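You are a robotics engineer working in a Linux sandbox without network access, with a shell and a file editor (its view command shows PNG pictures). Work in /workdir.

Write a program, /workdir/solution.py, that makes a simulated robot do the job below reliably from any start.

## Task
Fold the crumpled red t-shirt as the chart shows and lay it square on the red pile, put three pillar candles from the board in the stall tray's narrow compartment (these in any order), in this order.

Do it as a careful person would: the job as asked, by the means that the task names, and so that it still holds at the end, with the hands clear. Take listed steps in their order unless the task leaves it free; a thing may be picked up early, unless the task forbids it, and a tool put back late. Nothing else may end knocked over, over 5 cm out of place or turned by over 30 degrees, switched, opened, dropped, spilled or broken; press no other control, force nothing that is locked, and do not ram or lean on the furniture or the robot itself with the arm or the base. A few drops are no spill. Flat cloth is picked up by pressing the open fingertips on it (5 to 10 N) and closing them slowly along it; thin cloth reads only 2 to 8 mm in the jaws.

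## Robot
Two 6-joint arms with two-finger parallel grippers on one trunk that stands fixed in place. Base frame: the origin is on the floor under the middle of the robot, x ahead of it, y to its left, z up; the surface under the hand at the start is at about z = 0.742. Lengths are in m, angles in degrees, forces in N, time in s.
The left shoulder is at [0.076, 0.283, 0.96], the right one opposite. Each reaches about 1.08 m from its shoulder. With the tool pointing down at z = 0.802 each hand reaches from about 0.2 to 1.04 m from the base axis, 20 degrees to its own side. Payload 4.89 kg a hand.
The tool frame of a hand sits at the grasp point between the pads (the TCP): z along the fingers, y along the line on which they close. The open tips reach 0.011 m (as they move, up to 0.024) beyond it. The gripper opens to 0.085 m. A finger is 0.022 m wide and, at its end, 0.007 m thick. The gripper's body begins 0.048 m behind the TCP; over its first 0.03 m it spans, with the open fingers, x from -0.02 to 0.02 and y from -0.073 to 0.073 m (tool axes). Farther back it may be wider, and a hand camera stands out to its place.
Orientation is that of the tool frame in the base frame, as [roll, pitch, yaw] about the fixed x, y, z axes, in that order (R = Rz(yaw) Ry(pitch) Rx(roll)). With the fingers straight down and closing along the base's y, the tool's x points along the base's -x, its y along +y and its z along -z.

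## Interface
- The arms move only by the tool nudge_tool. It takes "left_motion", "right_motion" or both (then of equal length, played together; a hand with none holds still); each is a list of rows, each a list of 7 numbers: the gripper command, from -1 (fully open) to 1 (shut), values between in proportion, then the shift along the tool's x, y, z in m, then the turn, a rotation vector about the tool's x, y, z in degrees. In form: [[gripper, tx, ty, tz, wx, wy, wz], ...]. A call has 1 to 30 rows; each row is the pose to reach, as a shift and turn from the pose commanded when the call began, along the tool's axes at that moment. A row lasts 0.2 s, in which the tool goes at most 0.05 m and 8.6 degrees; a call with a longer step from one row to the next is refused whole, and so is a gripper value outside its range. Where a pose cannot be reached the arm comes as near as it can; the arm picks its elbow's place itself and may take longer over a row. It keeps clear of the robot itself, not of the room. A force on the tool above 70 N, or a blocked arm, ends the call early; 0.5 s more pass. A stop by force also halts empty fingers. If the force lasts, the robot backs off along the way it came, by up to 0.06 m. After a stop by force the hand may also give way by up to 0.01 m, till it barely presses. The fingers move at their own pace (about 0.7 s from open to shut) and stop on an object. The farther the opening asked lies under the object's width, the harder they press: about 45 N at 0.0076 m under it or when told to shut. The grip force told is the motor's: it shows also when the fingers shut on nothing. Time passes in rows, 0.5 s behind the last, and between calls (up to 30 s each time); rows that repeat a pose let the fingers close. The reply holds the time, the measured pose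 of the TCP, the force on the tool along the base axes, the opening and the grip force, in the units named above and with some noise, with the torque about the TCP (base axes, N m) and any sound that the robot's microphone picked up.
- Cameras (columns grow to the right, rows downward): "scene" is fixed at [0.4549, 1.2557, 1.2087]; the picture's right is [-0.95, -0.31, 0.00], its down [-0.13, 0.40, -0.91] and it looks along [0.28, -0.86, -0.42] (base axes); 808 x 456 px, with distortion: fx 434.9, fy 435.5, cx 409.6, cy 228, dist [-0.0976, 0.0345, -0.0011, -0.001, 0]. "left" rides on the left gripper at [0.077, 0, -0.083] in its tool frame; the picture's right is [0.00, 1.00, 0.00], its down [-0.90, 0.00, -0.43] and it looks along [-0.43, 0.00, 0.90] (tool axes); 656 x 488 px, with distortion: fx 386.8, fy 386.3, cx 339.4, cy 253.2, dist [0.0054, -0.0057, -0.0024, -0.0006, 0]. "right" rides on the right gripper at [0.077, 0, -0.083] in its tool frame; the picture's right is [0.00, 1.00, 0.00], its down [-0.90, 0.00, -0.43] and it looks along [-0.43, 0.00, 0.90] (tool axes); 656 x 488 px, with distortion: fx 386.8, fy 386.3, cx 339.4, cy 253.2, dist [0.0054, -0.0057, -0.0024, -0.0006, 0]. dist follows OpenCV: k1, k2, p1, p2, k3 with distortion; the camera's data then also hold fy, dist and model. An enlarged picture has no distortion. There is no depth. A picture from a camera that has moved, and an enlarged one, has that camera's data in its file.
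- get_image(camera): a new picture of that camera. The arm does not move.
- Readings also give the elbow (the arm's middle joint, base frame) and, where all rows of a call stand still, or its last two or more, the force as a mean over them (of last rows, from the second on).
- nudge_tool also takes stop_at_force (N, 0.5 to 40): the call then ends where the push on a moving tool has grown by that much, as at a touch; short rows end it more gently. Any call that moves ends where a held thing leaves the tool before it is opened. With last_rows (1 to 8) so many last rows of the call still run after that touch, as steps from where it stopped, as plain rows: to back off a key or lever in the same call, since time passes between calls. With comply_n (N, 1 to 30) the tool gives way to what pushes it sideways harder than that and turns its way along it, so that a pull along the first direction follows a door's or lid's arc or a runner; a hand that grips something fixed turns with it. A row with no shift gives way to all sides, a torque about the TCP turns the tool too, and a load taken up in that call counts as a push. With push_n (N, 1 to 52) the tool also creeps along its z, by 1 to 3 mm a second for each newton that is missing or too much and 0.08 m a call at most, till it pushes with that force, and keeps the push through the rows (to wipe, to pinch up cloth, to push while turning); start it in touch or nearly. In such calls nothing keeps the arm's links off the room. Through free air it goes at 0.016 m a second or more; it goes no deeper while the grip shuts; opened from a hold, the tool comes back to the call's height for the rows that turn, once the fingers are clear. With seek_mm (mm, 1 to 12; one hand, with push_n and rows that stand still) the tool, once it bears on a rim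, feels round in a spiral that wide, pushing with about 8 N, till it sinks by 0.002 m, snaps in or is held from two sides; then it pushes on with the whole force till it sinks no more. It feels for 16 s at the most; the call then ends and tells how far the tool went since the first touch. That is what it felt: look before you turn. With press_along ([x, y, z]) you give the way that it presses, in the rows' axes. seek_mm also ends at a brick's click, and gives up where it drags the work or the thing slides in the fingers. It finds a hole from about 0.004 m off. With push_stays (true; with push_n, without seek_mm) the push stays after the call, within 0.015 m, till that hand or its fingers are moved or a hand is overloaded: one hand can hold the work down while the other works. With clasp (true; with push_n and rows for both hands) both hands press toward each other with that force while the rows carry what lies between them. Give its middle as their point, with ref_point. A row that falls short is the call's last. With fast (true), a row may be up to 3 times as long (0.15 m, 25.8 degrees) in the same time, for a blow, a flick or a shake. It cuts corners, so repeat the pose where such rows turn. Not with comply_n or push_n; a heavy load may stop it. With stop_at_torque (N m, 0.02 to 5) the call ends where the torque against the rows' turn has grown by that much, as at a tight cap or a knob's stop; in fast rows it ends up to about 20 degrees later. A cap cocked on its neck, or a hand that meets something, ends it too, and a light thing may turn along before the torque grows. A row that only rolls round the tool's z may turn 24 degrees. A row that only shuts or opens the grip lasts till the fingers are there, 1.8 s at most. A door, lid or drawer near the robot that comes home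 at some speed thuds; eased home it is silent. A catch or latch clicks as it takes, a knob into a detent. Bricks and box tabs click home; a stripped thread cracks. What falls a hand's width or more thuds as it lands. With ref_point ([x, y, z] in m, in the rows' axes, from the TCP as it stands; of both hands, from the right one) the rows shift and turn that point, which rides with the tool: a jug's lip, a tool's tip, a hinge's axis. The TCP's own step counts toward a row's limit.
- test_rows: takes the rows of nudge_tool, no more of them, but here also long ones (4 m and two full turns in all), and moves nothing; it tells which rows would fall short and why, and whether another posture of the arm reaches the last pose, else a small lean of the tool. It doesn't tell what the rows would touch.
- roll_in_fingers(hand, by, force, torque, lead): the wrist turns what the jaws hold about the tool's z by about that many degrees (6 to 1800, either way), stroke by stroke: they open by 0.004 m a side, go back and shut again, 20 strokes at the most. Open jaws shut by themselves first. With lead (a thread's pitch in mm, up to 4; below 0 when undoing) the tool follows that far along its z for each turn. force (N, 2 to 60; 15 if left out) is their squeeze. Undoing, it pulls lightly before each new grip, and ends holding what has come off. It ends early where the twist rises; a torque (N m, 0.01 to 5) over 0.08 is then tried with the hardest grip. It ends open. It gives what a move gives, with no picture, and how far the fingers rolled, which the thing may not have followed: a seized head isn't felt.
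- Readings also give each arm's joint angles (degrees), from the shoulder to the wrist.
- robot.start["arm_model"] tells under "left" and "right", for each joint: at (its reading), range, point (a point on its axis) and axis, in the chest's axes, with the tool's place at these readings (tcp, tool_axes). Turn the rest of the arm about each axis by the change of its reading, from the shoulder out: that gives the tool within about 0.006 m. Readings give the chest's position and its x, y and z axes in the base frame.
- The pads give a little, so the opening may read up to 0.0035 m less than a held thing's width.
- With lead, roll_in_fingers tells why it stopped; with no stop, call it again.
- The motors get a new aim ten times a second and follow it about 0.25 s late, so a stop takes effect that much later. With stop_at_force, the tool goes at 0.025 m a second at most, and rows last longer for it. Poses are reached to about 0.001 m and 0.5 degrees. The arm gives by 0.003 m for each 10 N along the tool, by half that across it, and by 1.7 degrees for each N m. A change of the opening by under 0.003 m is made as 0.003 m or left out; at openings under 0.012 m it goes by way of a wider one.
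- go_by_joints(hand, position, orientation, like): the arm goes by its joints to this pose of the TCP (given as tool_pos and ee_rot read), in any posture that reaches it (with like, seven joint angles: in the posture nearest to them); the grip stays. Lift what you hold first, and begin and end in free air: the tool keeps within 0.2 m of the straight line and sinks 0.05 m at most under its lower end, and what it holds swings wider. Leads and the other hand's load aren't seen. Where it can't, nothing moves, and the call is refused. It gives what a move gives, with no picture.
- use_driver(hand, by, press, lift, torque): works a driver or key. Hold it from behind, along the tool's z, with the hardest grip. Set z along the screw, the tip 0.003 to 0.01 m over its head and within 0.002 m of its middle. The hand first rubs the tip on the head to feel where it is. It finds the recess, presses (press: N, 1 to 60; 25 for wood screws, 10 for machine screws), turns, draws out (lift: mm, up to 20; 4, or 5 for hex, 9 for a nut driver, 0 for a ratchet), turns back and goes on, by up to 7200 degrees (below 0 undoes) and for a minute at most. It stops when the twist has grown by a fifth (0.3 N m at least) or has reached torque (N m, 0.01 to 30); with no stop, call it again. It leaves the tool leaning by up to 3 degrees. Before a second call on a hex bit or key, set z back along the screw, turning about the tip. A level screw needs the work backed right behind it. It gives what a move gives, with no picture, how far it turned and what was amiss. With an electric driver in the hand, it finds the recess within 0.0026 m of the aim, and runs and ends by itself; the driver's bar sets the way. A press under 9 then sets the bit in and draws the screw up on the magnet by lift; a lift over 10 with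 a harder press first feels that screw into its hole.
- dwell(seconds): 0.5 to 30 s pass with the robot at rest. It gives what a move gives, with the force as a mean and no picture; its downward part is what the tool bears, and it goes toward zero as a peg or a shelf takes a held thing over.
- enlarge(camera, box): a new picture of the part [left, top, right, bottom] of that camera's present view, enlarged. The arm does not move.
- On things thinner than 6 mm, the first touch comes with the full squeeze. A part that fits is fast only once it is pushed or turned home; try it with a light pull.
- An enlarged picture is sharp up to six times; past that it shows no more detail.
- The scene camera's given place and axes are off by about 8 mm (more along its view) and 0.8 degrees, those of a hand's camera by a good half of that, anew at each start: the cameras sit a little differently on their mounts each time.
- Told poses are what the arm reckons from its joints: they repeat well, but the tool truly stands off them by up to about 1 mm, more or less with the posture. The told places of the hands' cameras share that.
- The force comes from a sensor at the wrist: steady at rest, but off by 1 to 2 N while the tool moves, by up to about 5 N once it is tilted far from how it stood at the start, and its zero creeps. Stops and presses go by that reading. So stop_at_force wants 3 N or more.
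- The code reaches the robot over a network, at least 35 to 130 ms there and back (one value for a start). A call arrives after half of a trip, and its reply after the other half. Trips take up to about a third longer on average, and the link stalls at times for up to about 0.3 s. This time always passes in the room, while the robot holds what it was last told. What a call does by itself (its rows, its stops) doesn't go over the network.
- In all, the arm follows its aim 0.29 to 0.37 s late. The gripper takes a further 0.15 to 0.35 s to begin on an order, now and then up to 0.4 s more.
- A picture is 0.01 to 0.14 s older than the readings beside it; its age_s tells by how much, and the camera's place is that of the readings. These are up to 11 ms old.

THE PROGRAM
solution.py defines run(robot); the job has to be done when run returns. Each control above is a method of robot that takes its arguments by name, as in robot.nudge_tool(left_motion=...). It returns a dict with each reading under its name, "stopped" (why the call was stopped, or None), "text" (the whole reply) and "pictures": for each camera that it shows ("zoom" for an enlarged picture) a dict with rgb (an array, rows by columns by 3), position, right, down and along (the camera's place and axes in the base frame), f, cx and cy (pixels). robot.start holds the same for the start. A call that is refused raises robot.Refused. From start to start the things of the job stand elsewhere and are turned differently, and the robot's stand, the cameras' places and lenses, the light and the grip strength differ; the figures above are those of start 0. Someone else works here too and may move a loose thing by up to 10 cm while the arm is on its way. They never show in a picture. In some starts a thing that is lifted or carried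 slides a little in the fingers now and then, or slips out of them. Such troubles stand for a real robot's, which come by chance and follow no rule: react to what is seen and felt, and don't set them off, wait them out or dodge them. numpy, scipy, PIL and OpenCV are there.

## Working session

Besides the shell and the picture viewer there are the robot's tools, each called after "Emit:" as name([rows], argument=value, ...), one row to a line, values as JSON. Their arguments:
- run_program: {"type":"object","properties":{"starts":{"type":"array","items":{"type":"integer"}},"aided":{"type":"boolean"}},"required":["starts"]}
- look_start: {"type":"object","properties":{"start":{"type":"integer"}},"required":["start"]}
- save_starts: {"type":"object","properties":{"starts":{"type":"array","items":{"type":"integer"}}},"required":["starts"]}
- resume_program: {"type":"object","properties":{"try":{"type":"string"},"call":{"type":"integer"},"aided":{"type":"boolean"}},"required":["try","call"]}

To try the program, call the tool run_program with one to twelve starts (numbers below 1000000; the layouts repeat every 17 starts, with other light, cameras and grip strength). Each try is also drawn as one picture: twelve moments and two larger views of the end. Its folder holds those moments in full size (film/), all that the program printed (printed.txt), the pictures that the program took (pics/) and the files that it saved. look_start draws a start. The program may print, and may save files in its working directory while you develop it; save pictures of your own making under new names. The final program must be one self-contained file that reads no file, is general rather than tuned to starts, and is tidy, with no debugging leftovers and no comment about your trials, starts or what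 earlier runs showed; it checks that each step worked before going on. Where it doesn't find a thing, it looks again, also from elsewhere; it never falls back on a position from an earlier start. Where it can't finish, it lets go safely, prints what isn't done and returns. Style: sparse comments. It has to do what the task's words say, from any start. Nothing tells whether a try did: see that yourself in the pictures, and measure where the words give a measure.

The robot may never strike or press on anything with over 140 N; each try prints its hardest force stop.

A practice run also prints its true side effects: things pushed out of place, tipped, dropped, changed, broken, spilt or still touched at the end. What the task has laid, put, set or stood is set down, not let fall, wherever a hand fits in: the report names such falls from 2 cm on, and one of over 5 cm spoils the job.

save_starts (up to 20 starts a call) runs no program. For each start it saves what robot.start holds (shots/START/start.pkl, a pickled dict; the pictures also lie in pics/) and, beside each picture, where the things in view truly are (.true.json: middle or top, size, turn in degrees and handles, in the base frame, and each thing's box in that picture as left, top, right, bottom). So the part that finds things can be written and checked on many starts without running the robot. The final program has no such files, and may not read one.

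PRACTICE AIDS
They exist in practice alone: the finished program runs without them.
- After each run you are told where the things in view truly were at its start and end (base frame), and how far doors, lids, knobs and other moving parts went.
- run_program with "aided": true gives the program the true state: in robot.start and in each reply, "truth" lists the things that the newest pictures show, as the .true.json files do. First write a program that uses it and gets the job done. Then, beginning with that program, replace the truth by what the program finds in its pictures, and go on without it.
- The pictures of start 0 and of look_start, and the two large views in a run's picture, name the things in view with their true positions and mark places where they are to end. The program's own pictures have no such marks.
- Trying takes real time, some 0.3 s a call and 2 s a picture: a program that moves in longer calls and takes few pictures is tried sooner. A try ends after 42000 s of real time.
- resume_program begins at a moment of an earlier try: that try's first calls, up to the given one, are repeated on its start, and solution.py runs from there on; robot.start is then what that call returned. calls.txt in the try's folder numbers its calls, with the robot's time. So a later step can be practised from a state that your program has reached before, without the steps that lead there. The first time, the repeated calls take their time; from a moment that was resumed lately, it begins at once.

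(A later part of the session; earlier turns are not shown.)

View /tmp/a.png

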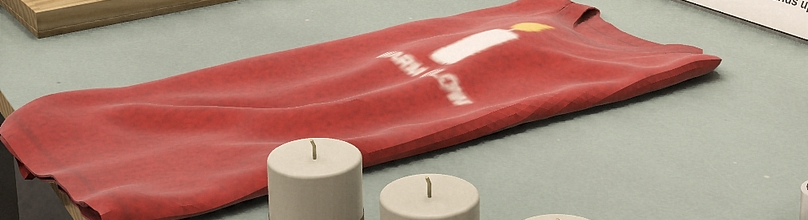

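```bash
cd /workdir && wc -l src/*.py && cat src/00* src/10_geometry.py src/20_views.py 2>/dev/null
```

```text
  174 src/10_geometry.py
  119 src/20_views.py
   74 src/30_arms.py
  179 src/40_scene.py
  146 src/45_shirt.py
  213 src/50_layout.py
  114 src/60_routes.py
  121 src/70_worker.py
  231 src/80_folding.py
  147 src/85_stacking.py
   99 src/90_candles.py
 1617 total
"""Fold the red t-shirt, lay it on the pile, then stand three candles in the stall tray.

The chart's folds are made with the shirt face up: sides, sleeves and hem are tucked
under, so the packet has collar and print on top without being turned over.
"""
import contextlib
import itertools
from collections import namedtuple

import cv2
import numpy as np
from scipy import ndimage, optimize
from scipy.spatial.transform import Rotation

LEFT, RIGHT = HANDS = ('left', 'right')
OTHER = {LEFT: RIGHT, RIGHT: LEFT}
SIDE = {LEFT: 1.0, RIGHT: -1.0}
ARM_BASE = {hand: np.array([0.06, 0.42 * SIDE[hand], 0.96]) for hand in HANDS}
UP = np.array([0.0, 0.0, 1.0])
TIP = 0.024  # shut fingertips beyond the TCP
FULL_OPEN = 0.085

Pose = namedtuple('Pose', 'tip R')


class Setback(Exception):
    """A step did not work."""


# ---------------------------------------------------------------- geometry

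def length(v):
    return np.linalg.norm(v, axis=-1)


def unit(v):
    v = np.asarray(v, float)
    return v / (length(v)[..., None] + 1e-12)


def dot(a, b):
    return (a * b).sum(-1)


def nearest(xy, spots):
    return length(np.asarray(xy)[..., None, :2] - np.reshape(spots, (-1, 2))).min(-1, initial=9.0)


def toward(degrees):
    return np.stack([np.cos(np.radians(degrees)), np.sin(np.radians(degrees))], -1)


def bearing(v):
    return np.degrees(np.arctan2(v[..., 1], v[..., 0]))


def wrap(degrees, period=360):
    return (degrees + period / 2) % period - period / 2


def at_height(xy, z):
    xy = np.asarray(xy, float)[..., :2]
    return np.concatenate([xy, np.zeros_like(xy[..., :1]) + np.asarray(z)[..., None]], -1)


def turned(rotvec):
    rotvec = np.asarray(rotvec, float)
    matrices = Rotation.from_rotvec(rotvec.reshape(-1, 3), degrees=True).as_matrix()
    return matrices.reshape(rotvec.shape + (3,))


def turn_between(R0, R1):
    return Rotation.from_matrix(R0.T @ R1).as_rotvec(degrees=True)


def tool(yaw, ahead=0.0, aside=0.0):
    """Fingers down, closing across `yaw`, their tips leaning ahead along it and to its left."""
    yaw, ahead, aside = np.broadcast_arrays(yaw, ahead, aside)
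    lean = turned(np.stack([aside, -ahead, 0 * yaw], -1))
    return turned(yaw[..., None] * UP) @ lean @ np.diag([-1.0, 1.0, -1.0])


class Place(namedtuple('Place', 'xy heading')):
    """A frame on the table; its own coordinates are (ahead, left)."""

    def point(self, ahead, left=0.0):
        return (self.xy + np.asarray(ahead)[..., None] * toward(self.heading)
                + np.asarray(left)[..., None] * toward(self.heading + 90))

    def local(self, xy):
        offset = np.asarray(xy)[..., :2] - self.xy
        return dot(offset, toward(self.heading)), dot(offset, toward(self.heading + 90))

    def shifted(self, ahead, left=0.0, turn=0.0):
        return Place(self.point(ahead, left), self.heading + turn)


def between(left, right):
    """The place that has these two spots at its sides, and how far they are from it."""
    return Place((left + right) / 2, wrap(bearing(left - right) - 90)), length(left - right) / 2


# ---------------------------------------------------------------- arm model

BALL_RADII = np.array([0.02, 0.045, 0.025, 0.025, 0.028, 0.046, 0.045, 0.049, 0.056, 0.066,
                       0.066, 0.054, 0.054, 0.054, 0.054, 0.109, 0.092, 0.064, 0.06])
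PARK = {hand: Pose(np.array([0.37, 0.48 * SIDE[hand], 1.15]), tool(0)) for hand in HANDS}


def outward(hand, xy):
    return bearing(np.asarray(xy)[..., :2] - ARM_BASE[hand][:2])


def distance_from(hand, xy):
    return length(np.asarray(xy)[..., :2] - ARM_BASE[hand][:2])


def nearer_hand(xy):
    return min(HANDS, key=lambda hand: abs(distance_from(hand, xy) - 0.6))


def posture(hand, pose):
    """Azimuth, reach and height of the wrist, then its pitch, bend and roll."""
    x, y, z = np.moveaxis(pose.R, -1, 0)
    wrist = pose.tip - 0.266 * z - ARM_BASE[hand]
    offset = np.arcsin(0.134 / np.maximum(length(wrist[..., :2]), 0.134))
    azimuth = bearing(wrist) + SIDE[hand] * np.degrees(offset)
    out, across = at_height(toward(azimuth), 0), at_height(toward(azimuth + 90), 0)
    link = unit(np.cross(z, across))
    wrist = wrist - 0.1 * link
    angles = np.degrees([np.arctan2(link[..., 2], dot(link, out)),
                         np.arcsin(np.clip(dot(z, across), -1, 1)),
                         np.arctan2(dot(link, y), -dot(link, x))])
    return np.stack([azimuth, dot(wrist, out), wrist[..., 2], *angles], -1)


def pose_of(hand, q):
    out, across = at_height(toward(q[0]), 0), at_height(toward(q[0] + 90), 0)
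    (cp, sp), (cb, sb), (cr, sr) = toward(q[3:])
    link = cp * out + sp * UP
    z = cb * np.cross(across, link) + sb * across
    x = -cr * link - sr * np.cross(z, link)
    wrist = ARM_BASE[hand] + q[1] * out + q[2] * UP - 0.134 * SIDE[hand] * across
    return Pose(wrist + 0.1 * link + 0.266 * z, np.stack([x, np.cross(z, x), z], 1))


def arm_shape(hand, pose):
    """Balls that cover hand and forearm, and how far the arm is from its own limits."""
    azimuth, reach, height, pitch, bend, roll = np.moveaxis(posture(hand, pose), -1, 0)
    x, y, z = np.moveaxis(pose.R, -1, 0)
    base, tip = ARM_BASE[hand], pose.tip + 0 * z
    inward = at_height(toward(azimuth - 90 * SIDE[hand]), 0)
    span = np.hypot(reach, height)
    bent = np.clip(span, 0.05, 0.8169)
    rise = np.arctan2(height, reach) + np.arccos((0.027 + bent ** 2) / (0.85 * bent) - 1e-4)
    elbow = base + 0.425 * at_height(np.cos(rise)[..., None] * toward(azimuth), np.sin(rise))
    wrist = base + at_height(reach[..., None] * toward(azimuth), height)
    body = tip - 0.079 * z
    balls = np.stack([tip - 0.022 * z, body, body + 0.04 * y, body - 0.04 * y,
                      tip - 0.114 * z + 0.082 * x, tip - 0.144 * z, tip - 0.204 * z, tip - 0.28 * z,
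                      wrist + 0.134 * inward, wrist + 0.07 * inward, wrist - 0.02 * inward,
                      *[wrist + f * (elbow - wrist) for f in (0.2, 0.4, 0.6, 0.8)],
                      *[elbow + 0.138 * inward + f * (base - elbow) for f in (0, 0.17, 0.36, 0.58)]], -2)
    off_stand = length(np.maximum(balls[..., :11, ::2] - (0.2, 0.8), 0)).min(-1) - 0.06
    margin = np.minimum.reduce([0.809 - span, span - 0.21, reach - 0.08, off_stand,
                                length(tip - 0.266 * z - base) - 0.3,
                                (165 - abs(roll)) / 500, (65 - abs(bend)) / 500,
                                (85 - abs(pitch - 40)) / 500])
    return balls, margin


def arms_gap(balls, others):
    apart = length(balls[..., :, None, :] - others[..., None, :, :])
    return (apart - BALL_RADII[:, None] - BALL_RADII).min((-1, -2))


# ---------------------------------------------------------------- pictures

class Grid:
    """Square cells about a place; rows run ahead and columns to the left."""

    def __init__(self, place, ahead, left, cell):
        self.place, self.cell = place.shifted(-ahead, -left), cell
        self.shape = round(2 * ahead / cell) + 1, round(2 * left / cell) + 1
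        self.xy = self.place.point(*np.indices(self.shape) * cell)

    def index(self, xy):
        return np.stack(self.place.local(xy)) / self.cell

    def sample(self, image, xy):
        index = self.index(xy)
        values = ndimage.map_coordinates(image, index.reshape(2, -1), float, 1, 'nearest')
        return values.reshape(index.shape[1:])

    def depth(self, mask):
        """Distance to the mask's outline, positive inside."""
        inside, outside = (ndimage.distance_transform_edt(m) for m in (mask, ~mask))
        return self.cell * np.where(mask, inside - 0.5, 0.5 - outside)

    def outline(self, mask):
        """Anticlockwise, seen from above."""
        contours = cv2.findContours(mask.astype(np.uint8), cv2.RETR_EXTERNAL, cv2.CHAIN_APPROX_NONE)[0]
        columns, rows = max(contours, key=len)[:, 0].T
        return self.xy[rows, columns]


Colours = namedtuple('Colours', 'shown light warm table wood red')


class View:
    """A hand camera's picture; `mount` corrects its place and `tint` makes the table grey."""

    def __init__(self, picture, mount=np.zeros(6), tint=np.ones(3)):
        self.rgb, self.tint = picture['rgb'], tint
        self.K = np.array([[picture['f'], 0, picture['cx']],
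                           [0, picture.get('fy', picture['f']), picture['cy']], [0, 0, 1]])
        self.dist = np.array(picture.get('dist', np.zeros(5)), float)
        axes = np.stack([picture['right'], picture['down'], picture['along']], 1)
        self.eye = picture['position'] + axes @ mount[:3]
        self.axes = axes @ turned(mount[3:])

    def project(self, points):
        x, y, z = np.moveaxis((points - self.eye) @ self.axes, -1, 0)
        x, y = x / np.maximum(z, 1e-3), y / np.maximum(z, 1e-3)
        r2 = x * x + y * y
        k1, k2, p1, p2, k3 = self.dist
        gain = 1 + r2 * (k1 + r2 * (k2 + r2 * k3))
        bent = np.stack([x * gain + 2 * p1 * x * y + p2 * (r2 + 2 * x * x),
                         y * gain + 2 * p2 * x * y + p1 * (r2 + 2 * y * y)], -1)
        return np.where(r2[..., None] < 2, bent * self.K.diagonal()[:2] + self.K[:2, 2], -1e3)

    def bearings(self, pixels):
        flat = cv2.undistortPoints(np.array(pixels, float).reshape(-1, 1, 2), self.K, self.dist)
        return unit(at_height(flat[:, 0], 1))

    def shows(self, points):
        """Inside the picture and clear of the open fingers."""
        u, v = np.moveaxis(self.project(points), -1, 0)
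        rows, columns = self.rgb.shape[:2]
        fingers = (v > 0.61 * rows) & (abs(u - self.K[0, 2]) > 0.17 * columns)
        return (u > 1) & (u < columns - 2) & (v > 1) & (v < 0.9 * rows) & ~fingers

    def colours(self, points):
        pixels = self.project(points).astype(np.float32)
        smooth = cv2.GaussianBlur(self.rgb.astype(np.float32), (0, 0), 0.6)
        r, g, b = np.moveaxis((cv2.remap(smooth, pixels, None, cv2.INTER_LINEAR) + 4) / self.tint, -1, 0)
        warm, blue, shown = np.log(r / g), np.log(b / g), self.shows(points)
        return Colours(shown, g, warm,
                       shown & (abs(warm) < 0.035) & (abs(blue) < 0.04) & (g > 65) & (g < 240),
                       shown & (warm > 0.08) & (blue < -0.1) & (warm < -2.2 * blue) & (g > 30),
                       shown & (warm > 0.4) & (warm > -2.2 * blue) & (r > 30))


def table_tint(pictures):
    """The commonest tint among the bright pixels."""
    pixels = np.concatenate([cv2.blur(p['rgb'], (5, 5))[::4, ::4].reshape(-1, 3) for p in pictures]) + 4.0
    bright = pixels[pixels[:, 1] > max(125, np.median(pixels[:, 1]))]
    tints = bright / bright[:, 1:2]
    tint = np.median(tints, 0)
    return np.median(tints[length(tints - tint) < 0.03], 0)


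def fit_mounts(shots):
    """Correct both cameras' mounts so that rays to matched features meet."""
    sift, seen = cv2.SIFT_create(contrastThreshold=0.015), []
    for hand, picture in shots:
        view = View(picture)
        keys, codes = sift.detectAndCompute(cv2.cvtColor(view.rgb, cv2.COLOR_RGB2GRAY), None)
        if len(keys) > 20:
            rays = view.bearings(np.array([key.pt for key in keys]) - 0.25)
            keep = view.shows(view.eye + rays @ view.axes.T)
            seen.append((HANDS.index(hand), view, rays[keep], codes[keep]))
    pairs = []
    for a, b in itertools.combinations(seen, 2):
        matches = [(m[0].queryIdx, m[0].trainIdx) for m in cv2.BFMatcher().knnMatch(a[3], b[3], k=2)
                   if len(m) == 2 and m[0].distance < 0.75 * m[1].distance]
        if len(matches) >= 6:
            pairs.append([(s[0], s[1], s[2][list(picks)]) for s, picks in zip((a, b), zip(*matches))])
    spread = np.array([0.004] * 3 + [0.4] * 3)

    def misses(x, scale):
        mounts, errors = x.reshape(2, 6) * spread, [x]
        for pair in pairs:
            a, b = (rays @ (view.axes @ turned(mounts[i, 3:])).T for i, view, rays in pair)
            base = unit(np.subtract(*(view.eye + view.axes @ mounts[i, :3] for i, view, _ in pair)))
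            miss = np.cross(a, b) @ base / np.hypot(length(np.cross(a, base)), length(np.cross(b, base)))
            errors.append(np.tanh(miss / scale))
        return np.concatenate(errors)

    x = np.zeros(12)
    for scale in (0.015, 0.005, 0.0015):
        x = optimize.least_squares(misses, x, args=(scale,), max_nfev=20).x
    return dict(zip(HANDS, x.reshape(2, 6) * spread))
```

```bash
cd /workdir && cat src/30_arms.py src/40_scene.py
```

```text
# ---------------------------------------------------------------- moving

Step = namedtuple('Step', 'path opening speed rows', defaults=((), None, 0.2, 1))


def blend(a, b, share):
    return Pose(a.tip + share * (b.tip - a.tip), a.R @ turned(share * turn_between(a.R, b.R)))


def moved(poses, shift):
    return {hand: Pose(pose.tip + shift, pose.R) for hand, pose in poses.items()}


class Arms:
    def __init__(self, robot):
        self.robot, self.reading = robot, robot.start
        self.opening = {hand: self.width(hand) for hand in HANDS}

    def pose(self, hand):
        R = Rotation.from_euler('xyz', self.reading[hand + '_ee_rot'], degrees=True).as_matrix()
        return Pose(self.reading[hand + '_tool_pos'] + TIP * R[:, 2], R)

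    def poses(self, hands=HANDS):
        return {hand: self.pose(hand) for hand in hands}

    def width(self, hand):
        return self.reading[hand + '_gripper_width']

    def grips(self, hand):
        return self.width(hand) > self.opening[hand] + (0.003 if self.opening[hand] else 0.0008)

    def motion(self, rows):
        motion = {}
        for hand, now in self.poses(rows[0][0]).items():
            motion[hand + '_motion'] = [
                [float(np.clip(1 - 2 * opening[hand] / FULL_OPEN, -1, 1))]
                + (now.R.T @ (poses[hand].tip - TIP * poses[hand].R[:, 2] - now.tip) + TIP * UP).tolist()
                + turn_between(now.R, poses[hand].R).tolist() for poses, opening in rows]
        return motion

    def move(self, hands, *steps, **options):
        """Play the steps; tell whether a touch that was asked for ended them."""
        rows, poses, opening = [], self.poses(hands), self.opening
        for step in steps:
            if step.opening is not None:
                opening = {**opening, **dict.fromkeys(hands, step.opening)}
            path = [poses] + [{**poses, **stop} for stop in step.path or [{}]]
            times = np.cumsum([0] + [
                1e-6 + max(max(length(b[h].tip - a[h].tip) / step.speed,
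                               length(turn_between(a[h].R, b[h].R)) / (190 * step.speed)) for h in hands)
                for a, b in zip(path, path[1:])])
            count = max(step.rows, int(np.ceil(times[-1] / 0.2)))
            for at in np.interp(np.linspace(0, times[-1], count + 1)[1:], times, range(len(path))):
                i = min(int(at), len(path) - 2)
                rows.append(({h: blend(path[i][h], path[i + 1][h], at - i) for h in hands}, opening))
            poses = path[-1]
        for i in range(0, len(rows), 30):
            self.reading = self.robot.nudge_tool(**self.motion(rows[i:i + 30]), **options)
            self.opening = rows[i:i + 30][-1][1]
            stopped = self.reading['stopped']
            if stopped and 'stop_at_force' in options:
                return True
            if stopped:
                raise Setback(stopped)
        if 'push_n' not in options and self.short_of(poses):
            self.reading = self.robot.dwell(seconds=0.6)
            if self.short_of(poses):
                raise Setback('a pose was not reached')
        return False

    def short_of(self, poses):
        return any(length(self.pose(hand).tip - pose.tip) > 0.012 for hand, pose in poses.items())


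# ---------------------------------------------------------------- things on the table

TRAY_HALF = (0.182, 0.122)
TRAY_RIM = 0.022
RIM_WIDTH = 0.006
COMPARTMENT = -0.144  # ahead of the tray's middle
NEAR_RIM = -0.179
PILE_TOP = 0.047
CANDLE_RADIUS = 0.0235
CANDLE_HEIGHT = 0.075
BOARD_TOP = 0.006
SHELF_DEPTH = 0.32  # of the shelves on the wall behind the table
SHELF_HEIGHT = 0.69
ROOM = Grid(Place(np.array([0.85, 0.1]), 0), 0.75, 1.1, 0.005)

Box = namedtuple('Box', 'place ahead left')
Stall = namedtuple('Stall', 'tray pile')


def tidy(mask, cells=1):
    return ndimage.binary_opening(ndimage.binary_closing(mask, iterations=cells), iterations=cells)


def blob(mask, weight):
    """The connected part of the mask that holds the most weight."""
    labels, count = ndimage.label(mask)
    sums = ndimage.sum(weight, labels, np.arange(1, count + 1))
    return labels == 1 + np.argmax(sums) if count and max(sums) > 0 else np.zeros_like(mask)


def hull(mask):
    corners = cv2.convexHull(np.int32(np.argwhere(mask)[:, ::-1]))
    return cv2.fillConvexPoly(np.zeros(mask.shape, np.uint8), corners, 1) > 0


def outside(box, xy):
    ahead, left = box.place.local(xy)
    return np.maximum(abs(ahead) - box.ahead, abs(left) - box.left)


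def fit_box(outline, heading=None):
    """The box along most of an outline; it heads along its longer side unless told."""
    middle, size, angle = cv2.minAreaRect(np.float32(outline))
    if heading is None:
        heading = angle + 90 * (size[1] > size[0])
    quarters = round((heading - angle) / 90)
    start = [*middle, angle + 90 * quarters, *np.roll(size, quarters) / 2]
    x = optimize.least_squares(lambda x: outside(Box(Place(x[:2], x[2]), *x[3:]), outline), start,
                               loss='soft_l1', f_scale=0.001, x_scale=[1, 1, 400, 1, 1]).x
    return Box(Place(x[:2], x[2]), *x[3:])


def agreed(views, grid, z, test, share=0.49):
    """The cells that pass the test in more than this share of the views that show them."""
    colours = [view.colours(at_height(grid.xy, z)) for view in views]
    return sum(test(c).astype(int) for c in colours) > share * sum(c.shown.astype(int) for c in colours)


def find_stall(views, grid, table_z, allowed):
    def filled(z, test):
        return ndimage.binary_fill_holes(tidy(agreed(views, grid, table_z + z, test), 2))

    wood = agreed(views, grid, table_z + TRAY_RIM, lambda c: c.wood)
    solid = filled(0.002, lambda c: c.wood | c.red) & filled(TRAY_RIM, lambda c: c.wood | c.red)
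    tray = blob(tidy(solid & allowed, 3), wood)
    red = tray & filled(0.03, lambda c: c.red) & filled(0.04, lambda c: c.red)
    pile = blob(red, red)
    if pile.sum() * grid.cell ** 2 < 0.03 or (tray & ~pile).sum() * grid.cell ** 2 < 0.005:
        return None
    place = fit_box(grid.outline(hull(tray))).place
    heading = wrap(place.heading + 180 * (place.local(grid.xy[pile].mean(0))[0] < 0))
    rim = grid.outline(hull(tray & ~pile))
    box = fit_box(rim[grid.sample(grid.depth(pile), rim) < -0.004], heading)
    if abs(box.left - TRAY_HALF[1]) > 0.012 or box.ahead > TRAY_HALF[0] + 0.012:
        return None
    # The pile may hide the far rim.
    place = box.place.shifted(np.subtract(*TRAY_HALF) + box.left - box.ahead)
    return Stall(place, fit_box(grid.outline(pile), place.heading))


def find_candles(view, grid, top_z):
    """Middles of the bright discs of a candle's width at this height."""
    colours = view.colours(at_height(grid.xy, top_z))
    white = np.float32(np.log(colours.light) - abs(colours.warm - 0.06))
    middle, contrasts = ndimage.median_filter(white, 7), []
    for spoke in toward(np.arange(0, 360, 15)) / grid.cell:
        inner, outer = (ndimage.shift(white, -spoke * radius, order=1, mode='nearest')
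                        for radius in (CANDLE_RADIUS - 0.0055, CANDLE_RADIUS + 0.003))
        contrasts.append(np.clip(inner - outer, -0.12, 0.12 * (inner > middle - 0.2)) / 0.12)
    table = np.median(colours.light[colours.table]) if colours.table.any() else 150
    score = np.mean(contrasts, 0) * (middle > np.log(0.88 * table))
    score[(grid.depth(colours.shown) < CANDLE_RADIUS) | ndimage.median_filter(colours.wood, 9)] = 0
    labels, count = ndimage.label(score > 0.7)
    return [np.average(grid.xy[labels == i], 0, score[labels == i] - 0.7)
            for i in range(1, count + 1) if score[labels == i].max() > 0.82]


def distinct(spots):
    return [xy for i, xy in enumerate(spots) if nearest(xy, spots[:i]) > 1.5 * CANDLE_RADIUS]


def bare_table(views, z):
    bare = np.any([tidy(view.colours(at_height(ROOM.xy, z)).table, 2) for view in views], 0)
    if not bare.any():
        raise Setback('the table was not found')
    return blob(bare, bare)


class Bench:
    """What is known of the table: its top, what stands on it and how high."""

    def __init__(self, views, z):
        self.z = z
        bare = bare_table(views, z)
        self.top = top = fit_box(ROOM.outline(hull(bare)))
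        back = -np.sign(top.place.local(np.zeros(2))[1]) * top.left
        self.shelves = Box(top.place.shifted(0, back), top.ahead, SHELF_DEPTH)
        self.stall = find_stall(views, ROOM, z, self.inside(ROOM.xy) > 0.005)
        if self.stall is None:
            raise Setback('the stall tray was not found')
        things = (agreed(views, ROOM, z, lambda c: c.shown) & hull(bare) & ~bare
                  & (outside(Box(self.stall.tray, *TRAY_HALF), ROOM.xy) > 0.015))
        things = tidy(ndimage.binary_fill_holes(tidy(things, 2)), 4)
        red = tidy(agreed(views, ROOM, z + 0.02, lambda c: c.red), 2)
        shirt = blob(red & things, red)
        if not shirt.any():
            raise Setback('the shirt was not found')
        self.shirt = self.heap = ROOM.xy[shirt].mean(0)
        fine, off_red = Grid(Place(np.array([0.65, 0.0]), 0), 0.5, 0.8, 0.0025), -ROOM.depth(red)
        tops = [xy for view in views for xy in find_candles(view, fine, z + BOARD_TOP + CANDLE_HEIGHT)]
        tops = [xy for xy in tops if self.inside(xy) > -0.04 and ROOM.sample(off_red, xy) > 0.04]
        if not tops:
            raise Setback('the candles were not found')
        self.candles = distinct(max(([xy for xy in tops if length(xy - one) < 0.2] for one in tops), key=len))
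        self.board = np.mean(self.candles, 0)
        # Unknown things are taken to be about as tall as they are wide.
        unknown = np.clip(2.5 * ROOM.depth(things), 0, 0.3) * (length(ROOM.xy - self.shirt) > 0.21)
        self.relief = things * np.where(nearest(ROOM.xy, self.candles) < 0.06, BOARD_TOP, np.maximum(unknown, 0.038))
        self.update()

    def update(self, **changes):
        vars(self).update(changes)
        relief = np.where(nearest(ROOM.xy, self.candles) < CANDLE_RADIUS, BOARD_TOP + CANDLE_HEIGHT, self.relief)
        self.room, self.tall_room = -ROOM.depth(relief > 0), -ROOM.depth(relief > 0.04)
        heights = np.maximum.reduce([relief, TRAY_RIM * (self.off_tray(ROOM.xy) < 0),
                                     (PILE_TOP + 0.02) * (outside(self.stall.pile, ROOM.xy) < 0)])
        self.heights = self.z + ndimage.maximum_filter(heights, 5)

    def inside(self, xy):
        return -outside(self.top, xy)

    def off_tray(self, xy):
        return outside(Box(self.stall.tray, *TRAY_HALF), xy)

    def off_things(self, xy):
        return ROOM.sample(self.room, xy)

    def off_tall(self, xy):
        return ROOM.sample(self.tall_room, xy)

    def clear(self, xy):
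        return np.minimum(self.off_things(xy), self.off_tray(xy))

    def highest(self, xy):
        return ROOM.sample(self.heights, xy).max() - self.z

    def off_shelves(self, xy):
        return abs(self.shelves.place.local(xy)[1]) - self.shelves.left

    def headroom(self, balls):
        """Each ball's distance from what is under it, and from the shelves, which hang lower beside the table."""
        underside = np.vstack([-UP, at_height(0.75 * toward(np.arange(0, 360, 72)), -0.66)])
        points = balls[..., None, :] + BALL_RADII[:, None, None] * underside
        below = np.minimum(self.z + SHELF_HEIGHT - balls[..., 2],
                           self.shelves.ahead - abs(self.shelves.place.local(balls)[0]))
        return np.minimum((points[..., 2] - ROOM.sample(self.heights, points)).min(-1),
                          np.maximum(self.off_shelves(balls), below) - BALL_RADII)
```

```bash
cd /workdir && cat src/45_shirt.py src/50_layout.py
```

```text
# ---------------------------------------------------------------- the shirt's shape
# Its frame lies between the collar's two corners and heads from hem to collar.

HEM = -0.472
PRINT = -0.15
DIAGONAL = 0.566  # from a hem corner to the other side's sleeve tip
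SLEEVE_TIP = (-0.11, 0.255)
BODY = 0.18  # half widths
FOLDED = 0.101
FOLD_LINE = 0.096
TAPER = np.array([0, 0.005])  # keeps the hem hidden under the shoulders
SHOULDER = (-0.062, 0.14)
TUCK_GRIPS = (-0.06, -0.44)
TUCK_DRAG = 0.03
WAIST = -0.228
WAIST_GRIP = 0.076
PACKET = 0.12  # half length


def polyline(*corners, step=0.03):
    return np.concatenate([np.linspace(a, b, int(length(np.subtract(b, a)) / step) + 2)
                           for a, b in zip(corners, corners[1:])])


def mirrored(points):
    return np.concatenate([points, points * (1, -1)])


def patch(back, front, half_width, step=0.065):
    """Points all over a rectangle, as (ahead, left)."""
    axes = [np.linspace(a, b, int((b - a) / step) + 2) for a, b in ((back, front), (-half_width, half_width))]
    return np.reshape(np.meshgrid(*axes), (2, -1))


SLEEVE = polyline((-0.042, 0.157), SLEEVE_TIP, (-0.2, 0.195))
COLLAR = mirrored(polyline((-0.026, 0), (-0.022, 0.028), (-0.002, 0.054), (-0.042, 0.15), step=0.012))
TRUNK = mirrored(polyline((-0.24, BODY), (HEM, BODY), (HEM, 0)))

# Where to take the shoulders, left and right: on the table and in the flat shirt's frame.
Collar = namedtuple('Collar', 'place grips spots')


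def silhouette(tucked, untidy):
    points = np.concatenate([COLLAR, TRUNK, *(SLEEVE * (1, side) for side in tucked)])
    for side in tucked:
        points[side * points[:, 1] > FOLDED, 1] = side * FOLDED
    for side in untidy:
        points = points[side * points[:, 1] < 0.08]
    return points


class Cloth:
    """The shirt as seen from above."""

    def __init__(self, views, bench, on_pile=False):
        self.bench = bench
        self.grid = grid = Grid(Place(bench.shirt, 0), 0.5, 0.5, 0.002)
        red = agreed(views, grid, bench.z + 0.005 + PILE_TOP * on_pile, lambda c: c.red, 0.9)
        red &= (on_pile | (bench.off_tray(grid.xy) > -0.005)) & (bench.off_tall(grid.xy) > -0.03)
        self.mask = ndimage.binary_fill_holes(blob(tidy(red), red))
        if self.mask.sum() * grid.cell ** 2 < 0.012:
            raise Setback('the shirt was not found')
        self.middle = grid.xy[self.mask].mean(0)
        self.depths = grid.depth(self.mask)
        self.outline = grid.outline(self.mask)
        self.printed = grid.xy[~red & (self.depths > 0.015)]

    def depth(self, xy):
        return self.grid.sample(self.depths, xy)

    def misses(self, place, shape):
        points = place.point(*shape.T)
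        return self.depth(points) * (self.bench.off_tray(points) > 0) * (self.bench.inside(points) > 0)

    def flat(self, near, tucked=(), untidy=()):
        """The shirt's place, if its outline is that of a flat one with these sides tucked."""
        shape = silhouette(tucked, untidy)
        place = near.shifted(*optimize.least_squares(lambda x: self.misses(near.shifted(*x), shape), np.zeros(3),
                                                     loss='soft_l1', f_scale=0.002, x_scale=[0.01, 0.01, 3]).x)
        misses = abs(self.misses(place, shape))
        return place if np.quantile(misses, 0.8) < 0.02 and misses.max() < 0.05 else None

    def neat(self, shirt, side, tucked):
        """Whether nothing sticks out at a tucked side, or the sleeve lies open at another."""
        if not tucked:
            return self.depth(shirt.point(-0.12, side * 0.18)) > 0
        ahead, left = shirt.local(self.outline)
        return np.max([ahead, HEM - 0.015 - ahead, side * left - FOLDED], 0)[side * left > 0].max() < 0.016

    def untidy_sides(self, near, tucked):
        for untidy in ([], [tucked[-1]], [-tucked[-1]], [1, -1]):
            shirt = self.flat(near, tucked, untidy)
            if shirt and self.print_place(shirt) and all(self.neat(shirt, side, side in tucked)
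                                                         for side in (1, -1) if side not in untidy):
                return shirt, untidy
        raise Setback('the shirt does not lie flat')

    def print_place(self, shirt):
        ahead, left = shirt.local(self.printed)
        points = self.printed[(abs(ahead - PRINT) < 0.1) & (abs(left) < 0.08)]
        if len(points) * self.grid.cell ** 2 < 0.001:
            return None
        middle = Place(points.mean(0), shirt.heading)
        ahead, left = middle.local(points)
        flame, text = ahead > ahead.max() - 0.035, ahead < ahead.min() + 0.022
        aside = left[flame].mean() - np.quantile(left[text], [0.02, 0.98]).mean()
        return middle.shifted(0, 0, np.degrees(np.arctan2(aside, ahead[flame].mean() - ahead[text].mean())))

    def collar(self):
        """Two corners of the outline with a hollow between them and a shoulder to either side."""
        line = ndimage.gaussian_filter1d(self.outline, 1.0, 0, mode='wrap')
        arc = np.cumsum(length(line - np.roll(line, 1, 0)))

        def at(s):
            return np.stack([np.interp(s, arc, part, period=arc[-1]) for part in line.T], -1)

        middle, half = (part.reshape(-1, 1) for part in np.meshgrid(arc, np.arange(0.05, 0.072, 0.002)))
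        sides = np.array([SIDE[hand] for hand in HANDS])
        ends = middle + half * sides
        tips, shoulders = at(ends), at(ends + 0.095 * sides)
        across = tips[:, :1] - tips[:, 1:]
        place = Place(tips.mean(1, keepdims=True), bearing(across) - 90)
        turns = wrap(bearing(at(ends + 0.015) - tips) - bearing(tips - at(ends - 0.015)))
        drop, width = place.local(shoulders)
        misfit = (np.hstack([(length(across) - 0.112) / 0.01, (place.local(at(middle))[0] + 0.02) / 0.009,
                             np.minimum(turns - 70, 0) / 14, (drop + 0.04) / 0.025,
                             (width * sides - 0.14) / 0.012]) ** 2).sum(1)
        best = misfit.argmin()
        self.misfit = misfit[best]
        if misfit[best] > 9:
            return None
        place = Place(place.xy[best, 0], wrap(place.heading[best, 0]))
        # A grip moves toward the collar to keep off other things.
        inward = np.linspace(0, 0.06, 5)[:, None]
        grips = at(ends[best] + (0.095 - inward) * sides) - 0.024 * toward(place.heading + 10 * sides)
        fit = np.minimum(self.bench.clear(grips), self.bench.inside(grips)) > 0.02
        spots = SHOULDER + inward[fit.argmax(0)] * toward(-67)
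        return Collar(place, grips[fit.argmax(0), [0, 1]] if fit.any(0).all() else None, spots * [(1, 1), (1, -1)])

    def corners(self):
        """For each point of the outline, the way into the cloth and how blunt it is there."""
        cells = self.grid.xy[::2, ::2][self.mask[::2, ::2]]
        near = length(self.outline[:, None] - cells) < 0.045
        return unit(near @ cells / near.sum(1)[:, None] - self.outline), near.sum(1) / 400


# ---------------------------------------------------------------- where to work

Layout = namedtuple('Layout', 'cost flat side drags')
Handover = namedtuple('Handover', 'cost tray rest')
TABLE_BOUNDS = [(0.3, 1.1), (-0.7, 0.7), (-60, 60)]
SLIDE_BOUNDS = [(-0.4, 0.4), (-0.5, 0.5), (-50, 50)]
DRAG_BOUNDS = [(0, 0.16), (0, 0.16)]
# The pile stays, is slid nearer, or is slid nearer once the packet has been made aside.
HANDOVERS = [(0, []), (3, SLIDE_BOUNDS), (14, SLIDE_BOUNDS + TABLE_BOUNDS)]


def cheapest(cost, bounds, count=200):
    """Differential evolution; the cost function rates a whole population at once."""
    rng = np.random.default_rng(0)
    low, high = np.reshape(bounds, (-1, 2)).T
    x = rng.uniform(low, high, (count, len(low)))
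    costs = cost(x.T[..., None]) + np.zeros(count)
    for _ in range(20 * len(low)):
        leaders = x[rng.choice(np.argsort(costs)[:count // 4], count)]
        step = leaders - x + rng.permutation(x) - rng.permutation(x)
        trial = np.clip(x + rng.uniform(0.4, 0.9, (count, 1)) * step, (x + low) / 2, (x + high) / 2)
        trial_costs = cost(trial.T[..., None])
        better = trial_costs < costs
        x[better], costs[better] = trial[better], trial_costs[better]
    return costs.min(), x[costs.argmin()]


def place_from(x):
    return Place(np.stack(x[:2], -1), x[2])


def excess(amount, scale):
    return (np.maximum(amount, 0).max(-1) / scale) ** 2


def reach_cost(hand, xy, lean_line=None):
    """Leaning adds reach; a pinching hand can lean along one line only."""
    offset = xy - ARM_BASE[hand][:2]
    gain = 1.25 if lean_line is None else abs(dot(unit(offset), toward(lean_line)))
    distance = length(offset)
    return (excess(distance - 0.915 - 0.095 * gain, 0.007) + excess(distance - 0.88, 0.13)
            + excess(0.39 - distance, 0.01) + excess(0.29 - xy[..., 0], 0.01))


def pair_cost(place, ahead, half_span, lean_line=None):
    return sum(reach_cost(h, place.point(ahead, SIDE[h] * half_span), lean_line) for h in HANDS)


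def crowding(gaps, least=0.008):
    return excess(least - gaps, 0.007) + excess(least + 0.03 - gaps, 0.05)


def knocking(bench, xy, least=0.02):
    gaps = bench.off_tall(xy)
    return crowding(gaps, least) + excess(least - 0.012 - gaps, 0.001)


def after_tuck(shirt, side, drags):
    """Where the shirt lies once its two grips have been drawn outward by so much more."""
    turn = side * (drags[0] - drags[1]) / np.subtract(*TUCK_GRIPS)
    middle = np.mean(TUCK_GRIPS)
    return shirt.shifted(middle, side * (TUCK_DRAG + sum(drags) / 2), np.degrees(turn)).shifted(-middle)


def strip_box(shirt):
    return Box(shirt.shifted(HEM / 2), -HEM / 2, FOLDED)


def flat_cost(bench, shirt):
    body, sleeves = shirt.point(*patch(HEM, -0.02, BODY)), shirt.point(*mirrored(SLEEVE).T)
    return (crowding(bench.clear(body), 0.0) + knocking(bench, body)
            + crowding(bench.off_tall(sleeves)) + excess(-bench.clear(sleeves), 0.05)
            + excess(-bench.inside(body), 0.07) + pair_cost(shirt, [-0.5, SHOULDER[0]], SHOULDER[1]))


def tuck_cost(bench, shirt, side, drags):
    after = after_tuck(shirt, side, drags)
    line = side * FOLD_LINE
    reach = [sum(reach_cost(hand, shirt.point([ahead], line), shirt.heading)
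                 + 0.5 * reach_cost(hand, shirt.point([ahead], line - 0.17 * side))
                 + 0.5 * reach_cost(hand, after.point([ahead], line))
                 for hand, ahead in zip(hands, TUCK_GRIPS)) for hands in (HANDS, HANDS[::-1])]
    return (np.minimum(*reach) + crowding(bench.clear(after.point(*patch(HEM, 0, FOLDED + 0.02))))
            + excess(0.02 - bench.inside(shirt.point(TUCK_GRIPS, line)), 0.018)
            + excess(-bench.inside(after.point([HEM], line)), 0.05)
            + excess(sum(drags), 0.2) + excess(abs(drags[0] - drags[1]), 0.07))


def handover_places(bench, x):
    return (bench.stall.tray.shifted(*x[:3]) if len(x) else None), (place_from(x[3:]) if len(x) > 3 else None)


def carried_along(place, before, after):
    return after.shifted(*before.local(place.xy), place.heading - before.heading)


def handover_cost(bench, cloth, grip, x):
    """Of taking the cloth in this box, so far ahead of its middle, to the pile."""
    def carry(box, ahead, goal):
        return (pair_cost(box.place, [ahead], WAIST_GRIP, box.place.heading + 90)
                + pair_cost(goal, [-PACKET, PACKET], WAIST_GRIP))

    tray, rest = handover_places(bench, x)
    home, pile = bench.stall.tray, bench.stall.pile.place
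    if tray is None:
        return carry(cloth, grip, pile)
    cost = excess(np.hypot(*x[:2]), 0.3) + excess(abs(x[2]), 30)
    if rest is not None:
        packet = rest.point(*patch(-PACKET - 0.02, PACKET + 0.01, FOLDED + 0.005))
        cost = cost + carry(cloth, grip, rest) + crowding(np.minimum(bench.clear(packet), bench.inside(packet)))
        cloth, grip = Box(rest, PACKET + 0.005, FOLDED + 0.005), 0.02 - PACKET
    for share in (0.6, 1):
        place = home.shifted(*share * x[:3])
        border = place.point(*patch(-TRAY_HALF[0], *TRAY_HALF))
        cost = (cost + crowding(np.minimum(bench.off_things(border), outside(cloth, border)), 0.015)
                + excess(0.11 - bench.inside(place.point([0])), 0.01) + excess(-bench.inside(border), 0.07))
    return cost + carry(cloth, grip, carried_along(pile, home, tray))


def plan_handover(bench, cloth, grip, ways=HANDOVERS):
    plans = []
    for bother, bounds in ways:
        if all(plan.cost > bother for plan in plans):
            cost, x = cheapest(lambda x: handover_cost(bench, cloth, grip, x), bounds)
            plans.append(Handover(cost + bother, *handover_places(bench, x)))
    return min(plans, key=lambda plan: plan.cost)


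def plan_layout(bench, shirt=None, orders=((1, -1), (-1, 1))):
    """Where to spread the shirt, unless it lies already, and how to tuck it so that all grips are in reach."""
    def cost(x, order):
        place = place_from(x)
        total = 0 if shirt else flat_cost(bench, place)
        for side, drags in zip(order, (x[3:5], x[5:7])):
            total = total + tuck_cost(bench, place, side, drags)
            place = after_tuck(place, side, drags)
        return total + handover_cost(bench, strip_box(place), 0, x[7:])

    plans = []
    spots = [(value, value) for value in (*shirt.xy, shirt.heading)] if shirt else TABLE_BOUNDS
    for (bother, bounds), order in itertools.product(HANDOVERS, orders):
        if all(plan.cost > bother for plan in plans):
            total, x = cheapest(lambda x: cost(x, order), spots + 2 * DRAG_BOUNDS + bounds)
            plans.append(Layout(total + bother, place_from(x), order[0], x[3:5]))
    return min(plans, key=lambda plan: plan.cost)


# The way of the hand that trails the shirt: ahead of where its far end comes to lie, and height.
TRAIL = [(-0.18, 0.68), (-0.18, 0.59), (0.28, 0.35)]
# To draw the hanging shirt onto the table, collar first: ahead and height of the hand at the sleeve tip,
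# and of the hand at the hem from there.
DRAW = [(0.06, 0.24, 0, 0.36), (0.05, 0.14, 0, 0.36), (-0.11, 0.025, 0, 0.36), (-0.11, 0.025, -0.33, 0.015),
        (-0.11, 0.16, -0.33, 0.015)]
DRAWN = np.concatenate([polyline((0.04, left), (-0.29 + 0.83 * left, left)) for left in np.linspace(-0.15, 0.15, 7)]
                       + [polyline((-0.04, 0.16), (-0.08, 0.26)), polyline((-0.02, -0.2), (-0.45, -0.2)),
                          polyline((-0.08, -0.22), (-0.36, -0.22))])
HIGH_REACH = 0.92


def height_cost(bench, hand, xy):
    return excess(distance_from(hand, xy) - HIGH_REACH, 0.01) + excess(0.05 - bench.off_shelves(xy), 0.01)


def plan_lift(bench, hand, start):
    def cost(x):
        xy = np.stack(x, -1)
        return height_cost(bench, hand, xy) + excess(length(xy - start), 0.05)

    return cheapest(cost, TABLE_BOUNDS[:2])[1]


def plan_trail(bench, holder):
    def cost(x):
        place = place_from(x)
        end, lane = place.point(*patch(-0.07, 0.1, 0.08)), place.point(*patch(-0.19, 0.2, 0.06))
        first, last = place.point([TRAIL[0][0]]), place.point([TRAIL[-1][0]])
        return (0.3 * crowding(np.minimum(bench.clear(end), bench.inside(end) - 0.04))
                + knocking(bench, lane, 0.05) + excess(0.03 - bench.clear(lane), 0.06)
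                + excess(0.05 - bench.inside(lane), 0.1) + excess(abs(place.heading - sideways), 50)
                + reach_cost(OTHER[holder], place.point([-0.05, 0.05])) + reach_cost(holder, last)
                + height_cost(bench, holder, first)
                + excess(0.3 - length(first - PARK[OTHER[holder]].tip[:2]), 0.02))

    sideways = 90 * SIDE[holder]
    total, x = cheapest(cost, TABLE_BOUNDS[:2] + [(sideways - 80, sideways + 80)])
    return total, place_from(x)


def plan_draw(bench, holder):
    def cost(x):
        place = place_from(x)
        area, collar = place.point(*(DRAWN * (1, -side)).T), place.point(*patch(-0.12, 0.03, 0.17))
        return (pair_cost(place, [SHOULDER[0] + 0.03], SHOULDER[1]) + excess(abs(place.heading), 40)
                + reach_cost(OTHER[holder], place.point([DRAW[0][0]], -side * SLEEVE_TIP[1]))
                + reach_cost(holder, place.point([HEM + 0.02], side * BODY))
                + height_cost(bench, holder, place.point([DRAW[0][0]], side * BODY))
                + knocking(bench, area) + excess(-bench.clear(area), 0.04) + excess(0.01 - bench.clear(collar), 0.015)
                + excess(0.03 - bench.clear(place.point([SLEEVE_TIP[0]], -side * SLEEVE_TIP[1])), 0.02)
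                + excess(0.04 - bench.inside(place.point(-0.25, [-0.2, 0.2])), 0.02))

    side = SIDE[holder]
    return place_from(cheapest(cost, TABLE_BOUNDS)[1])


def plan_relay(bench):
    """A free spot that both hands reach."""
    def cost(x):
        xy = np.stack(x, -1)
        return sum(reach_cost(h, xy) for h in HANDS) + crowding(np.minimum(bench.clear(xy), bench.inside(xy)), 0.06)

    return cheapest(cost, TABLE_BOUNDS[:2])[1]
```

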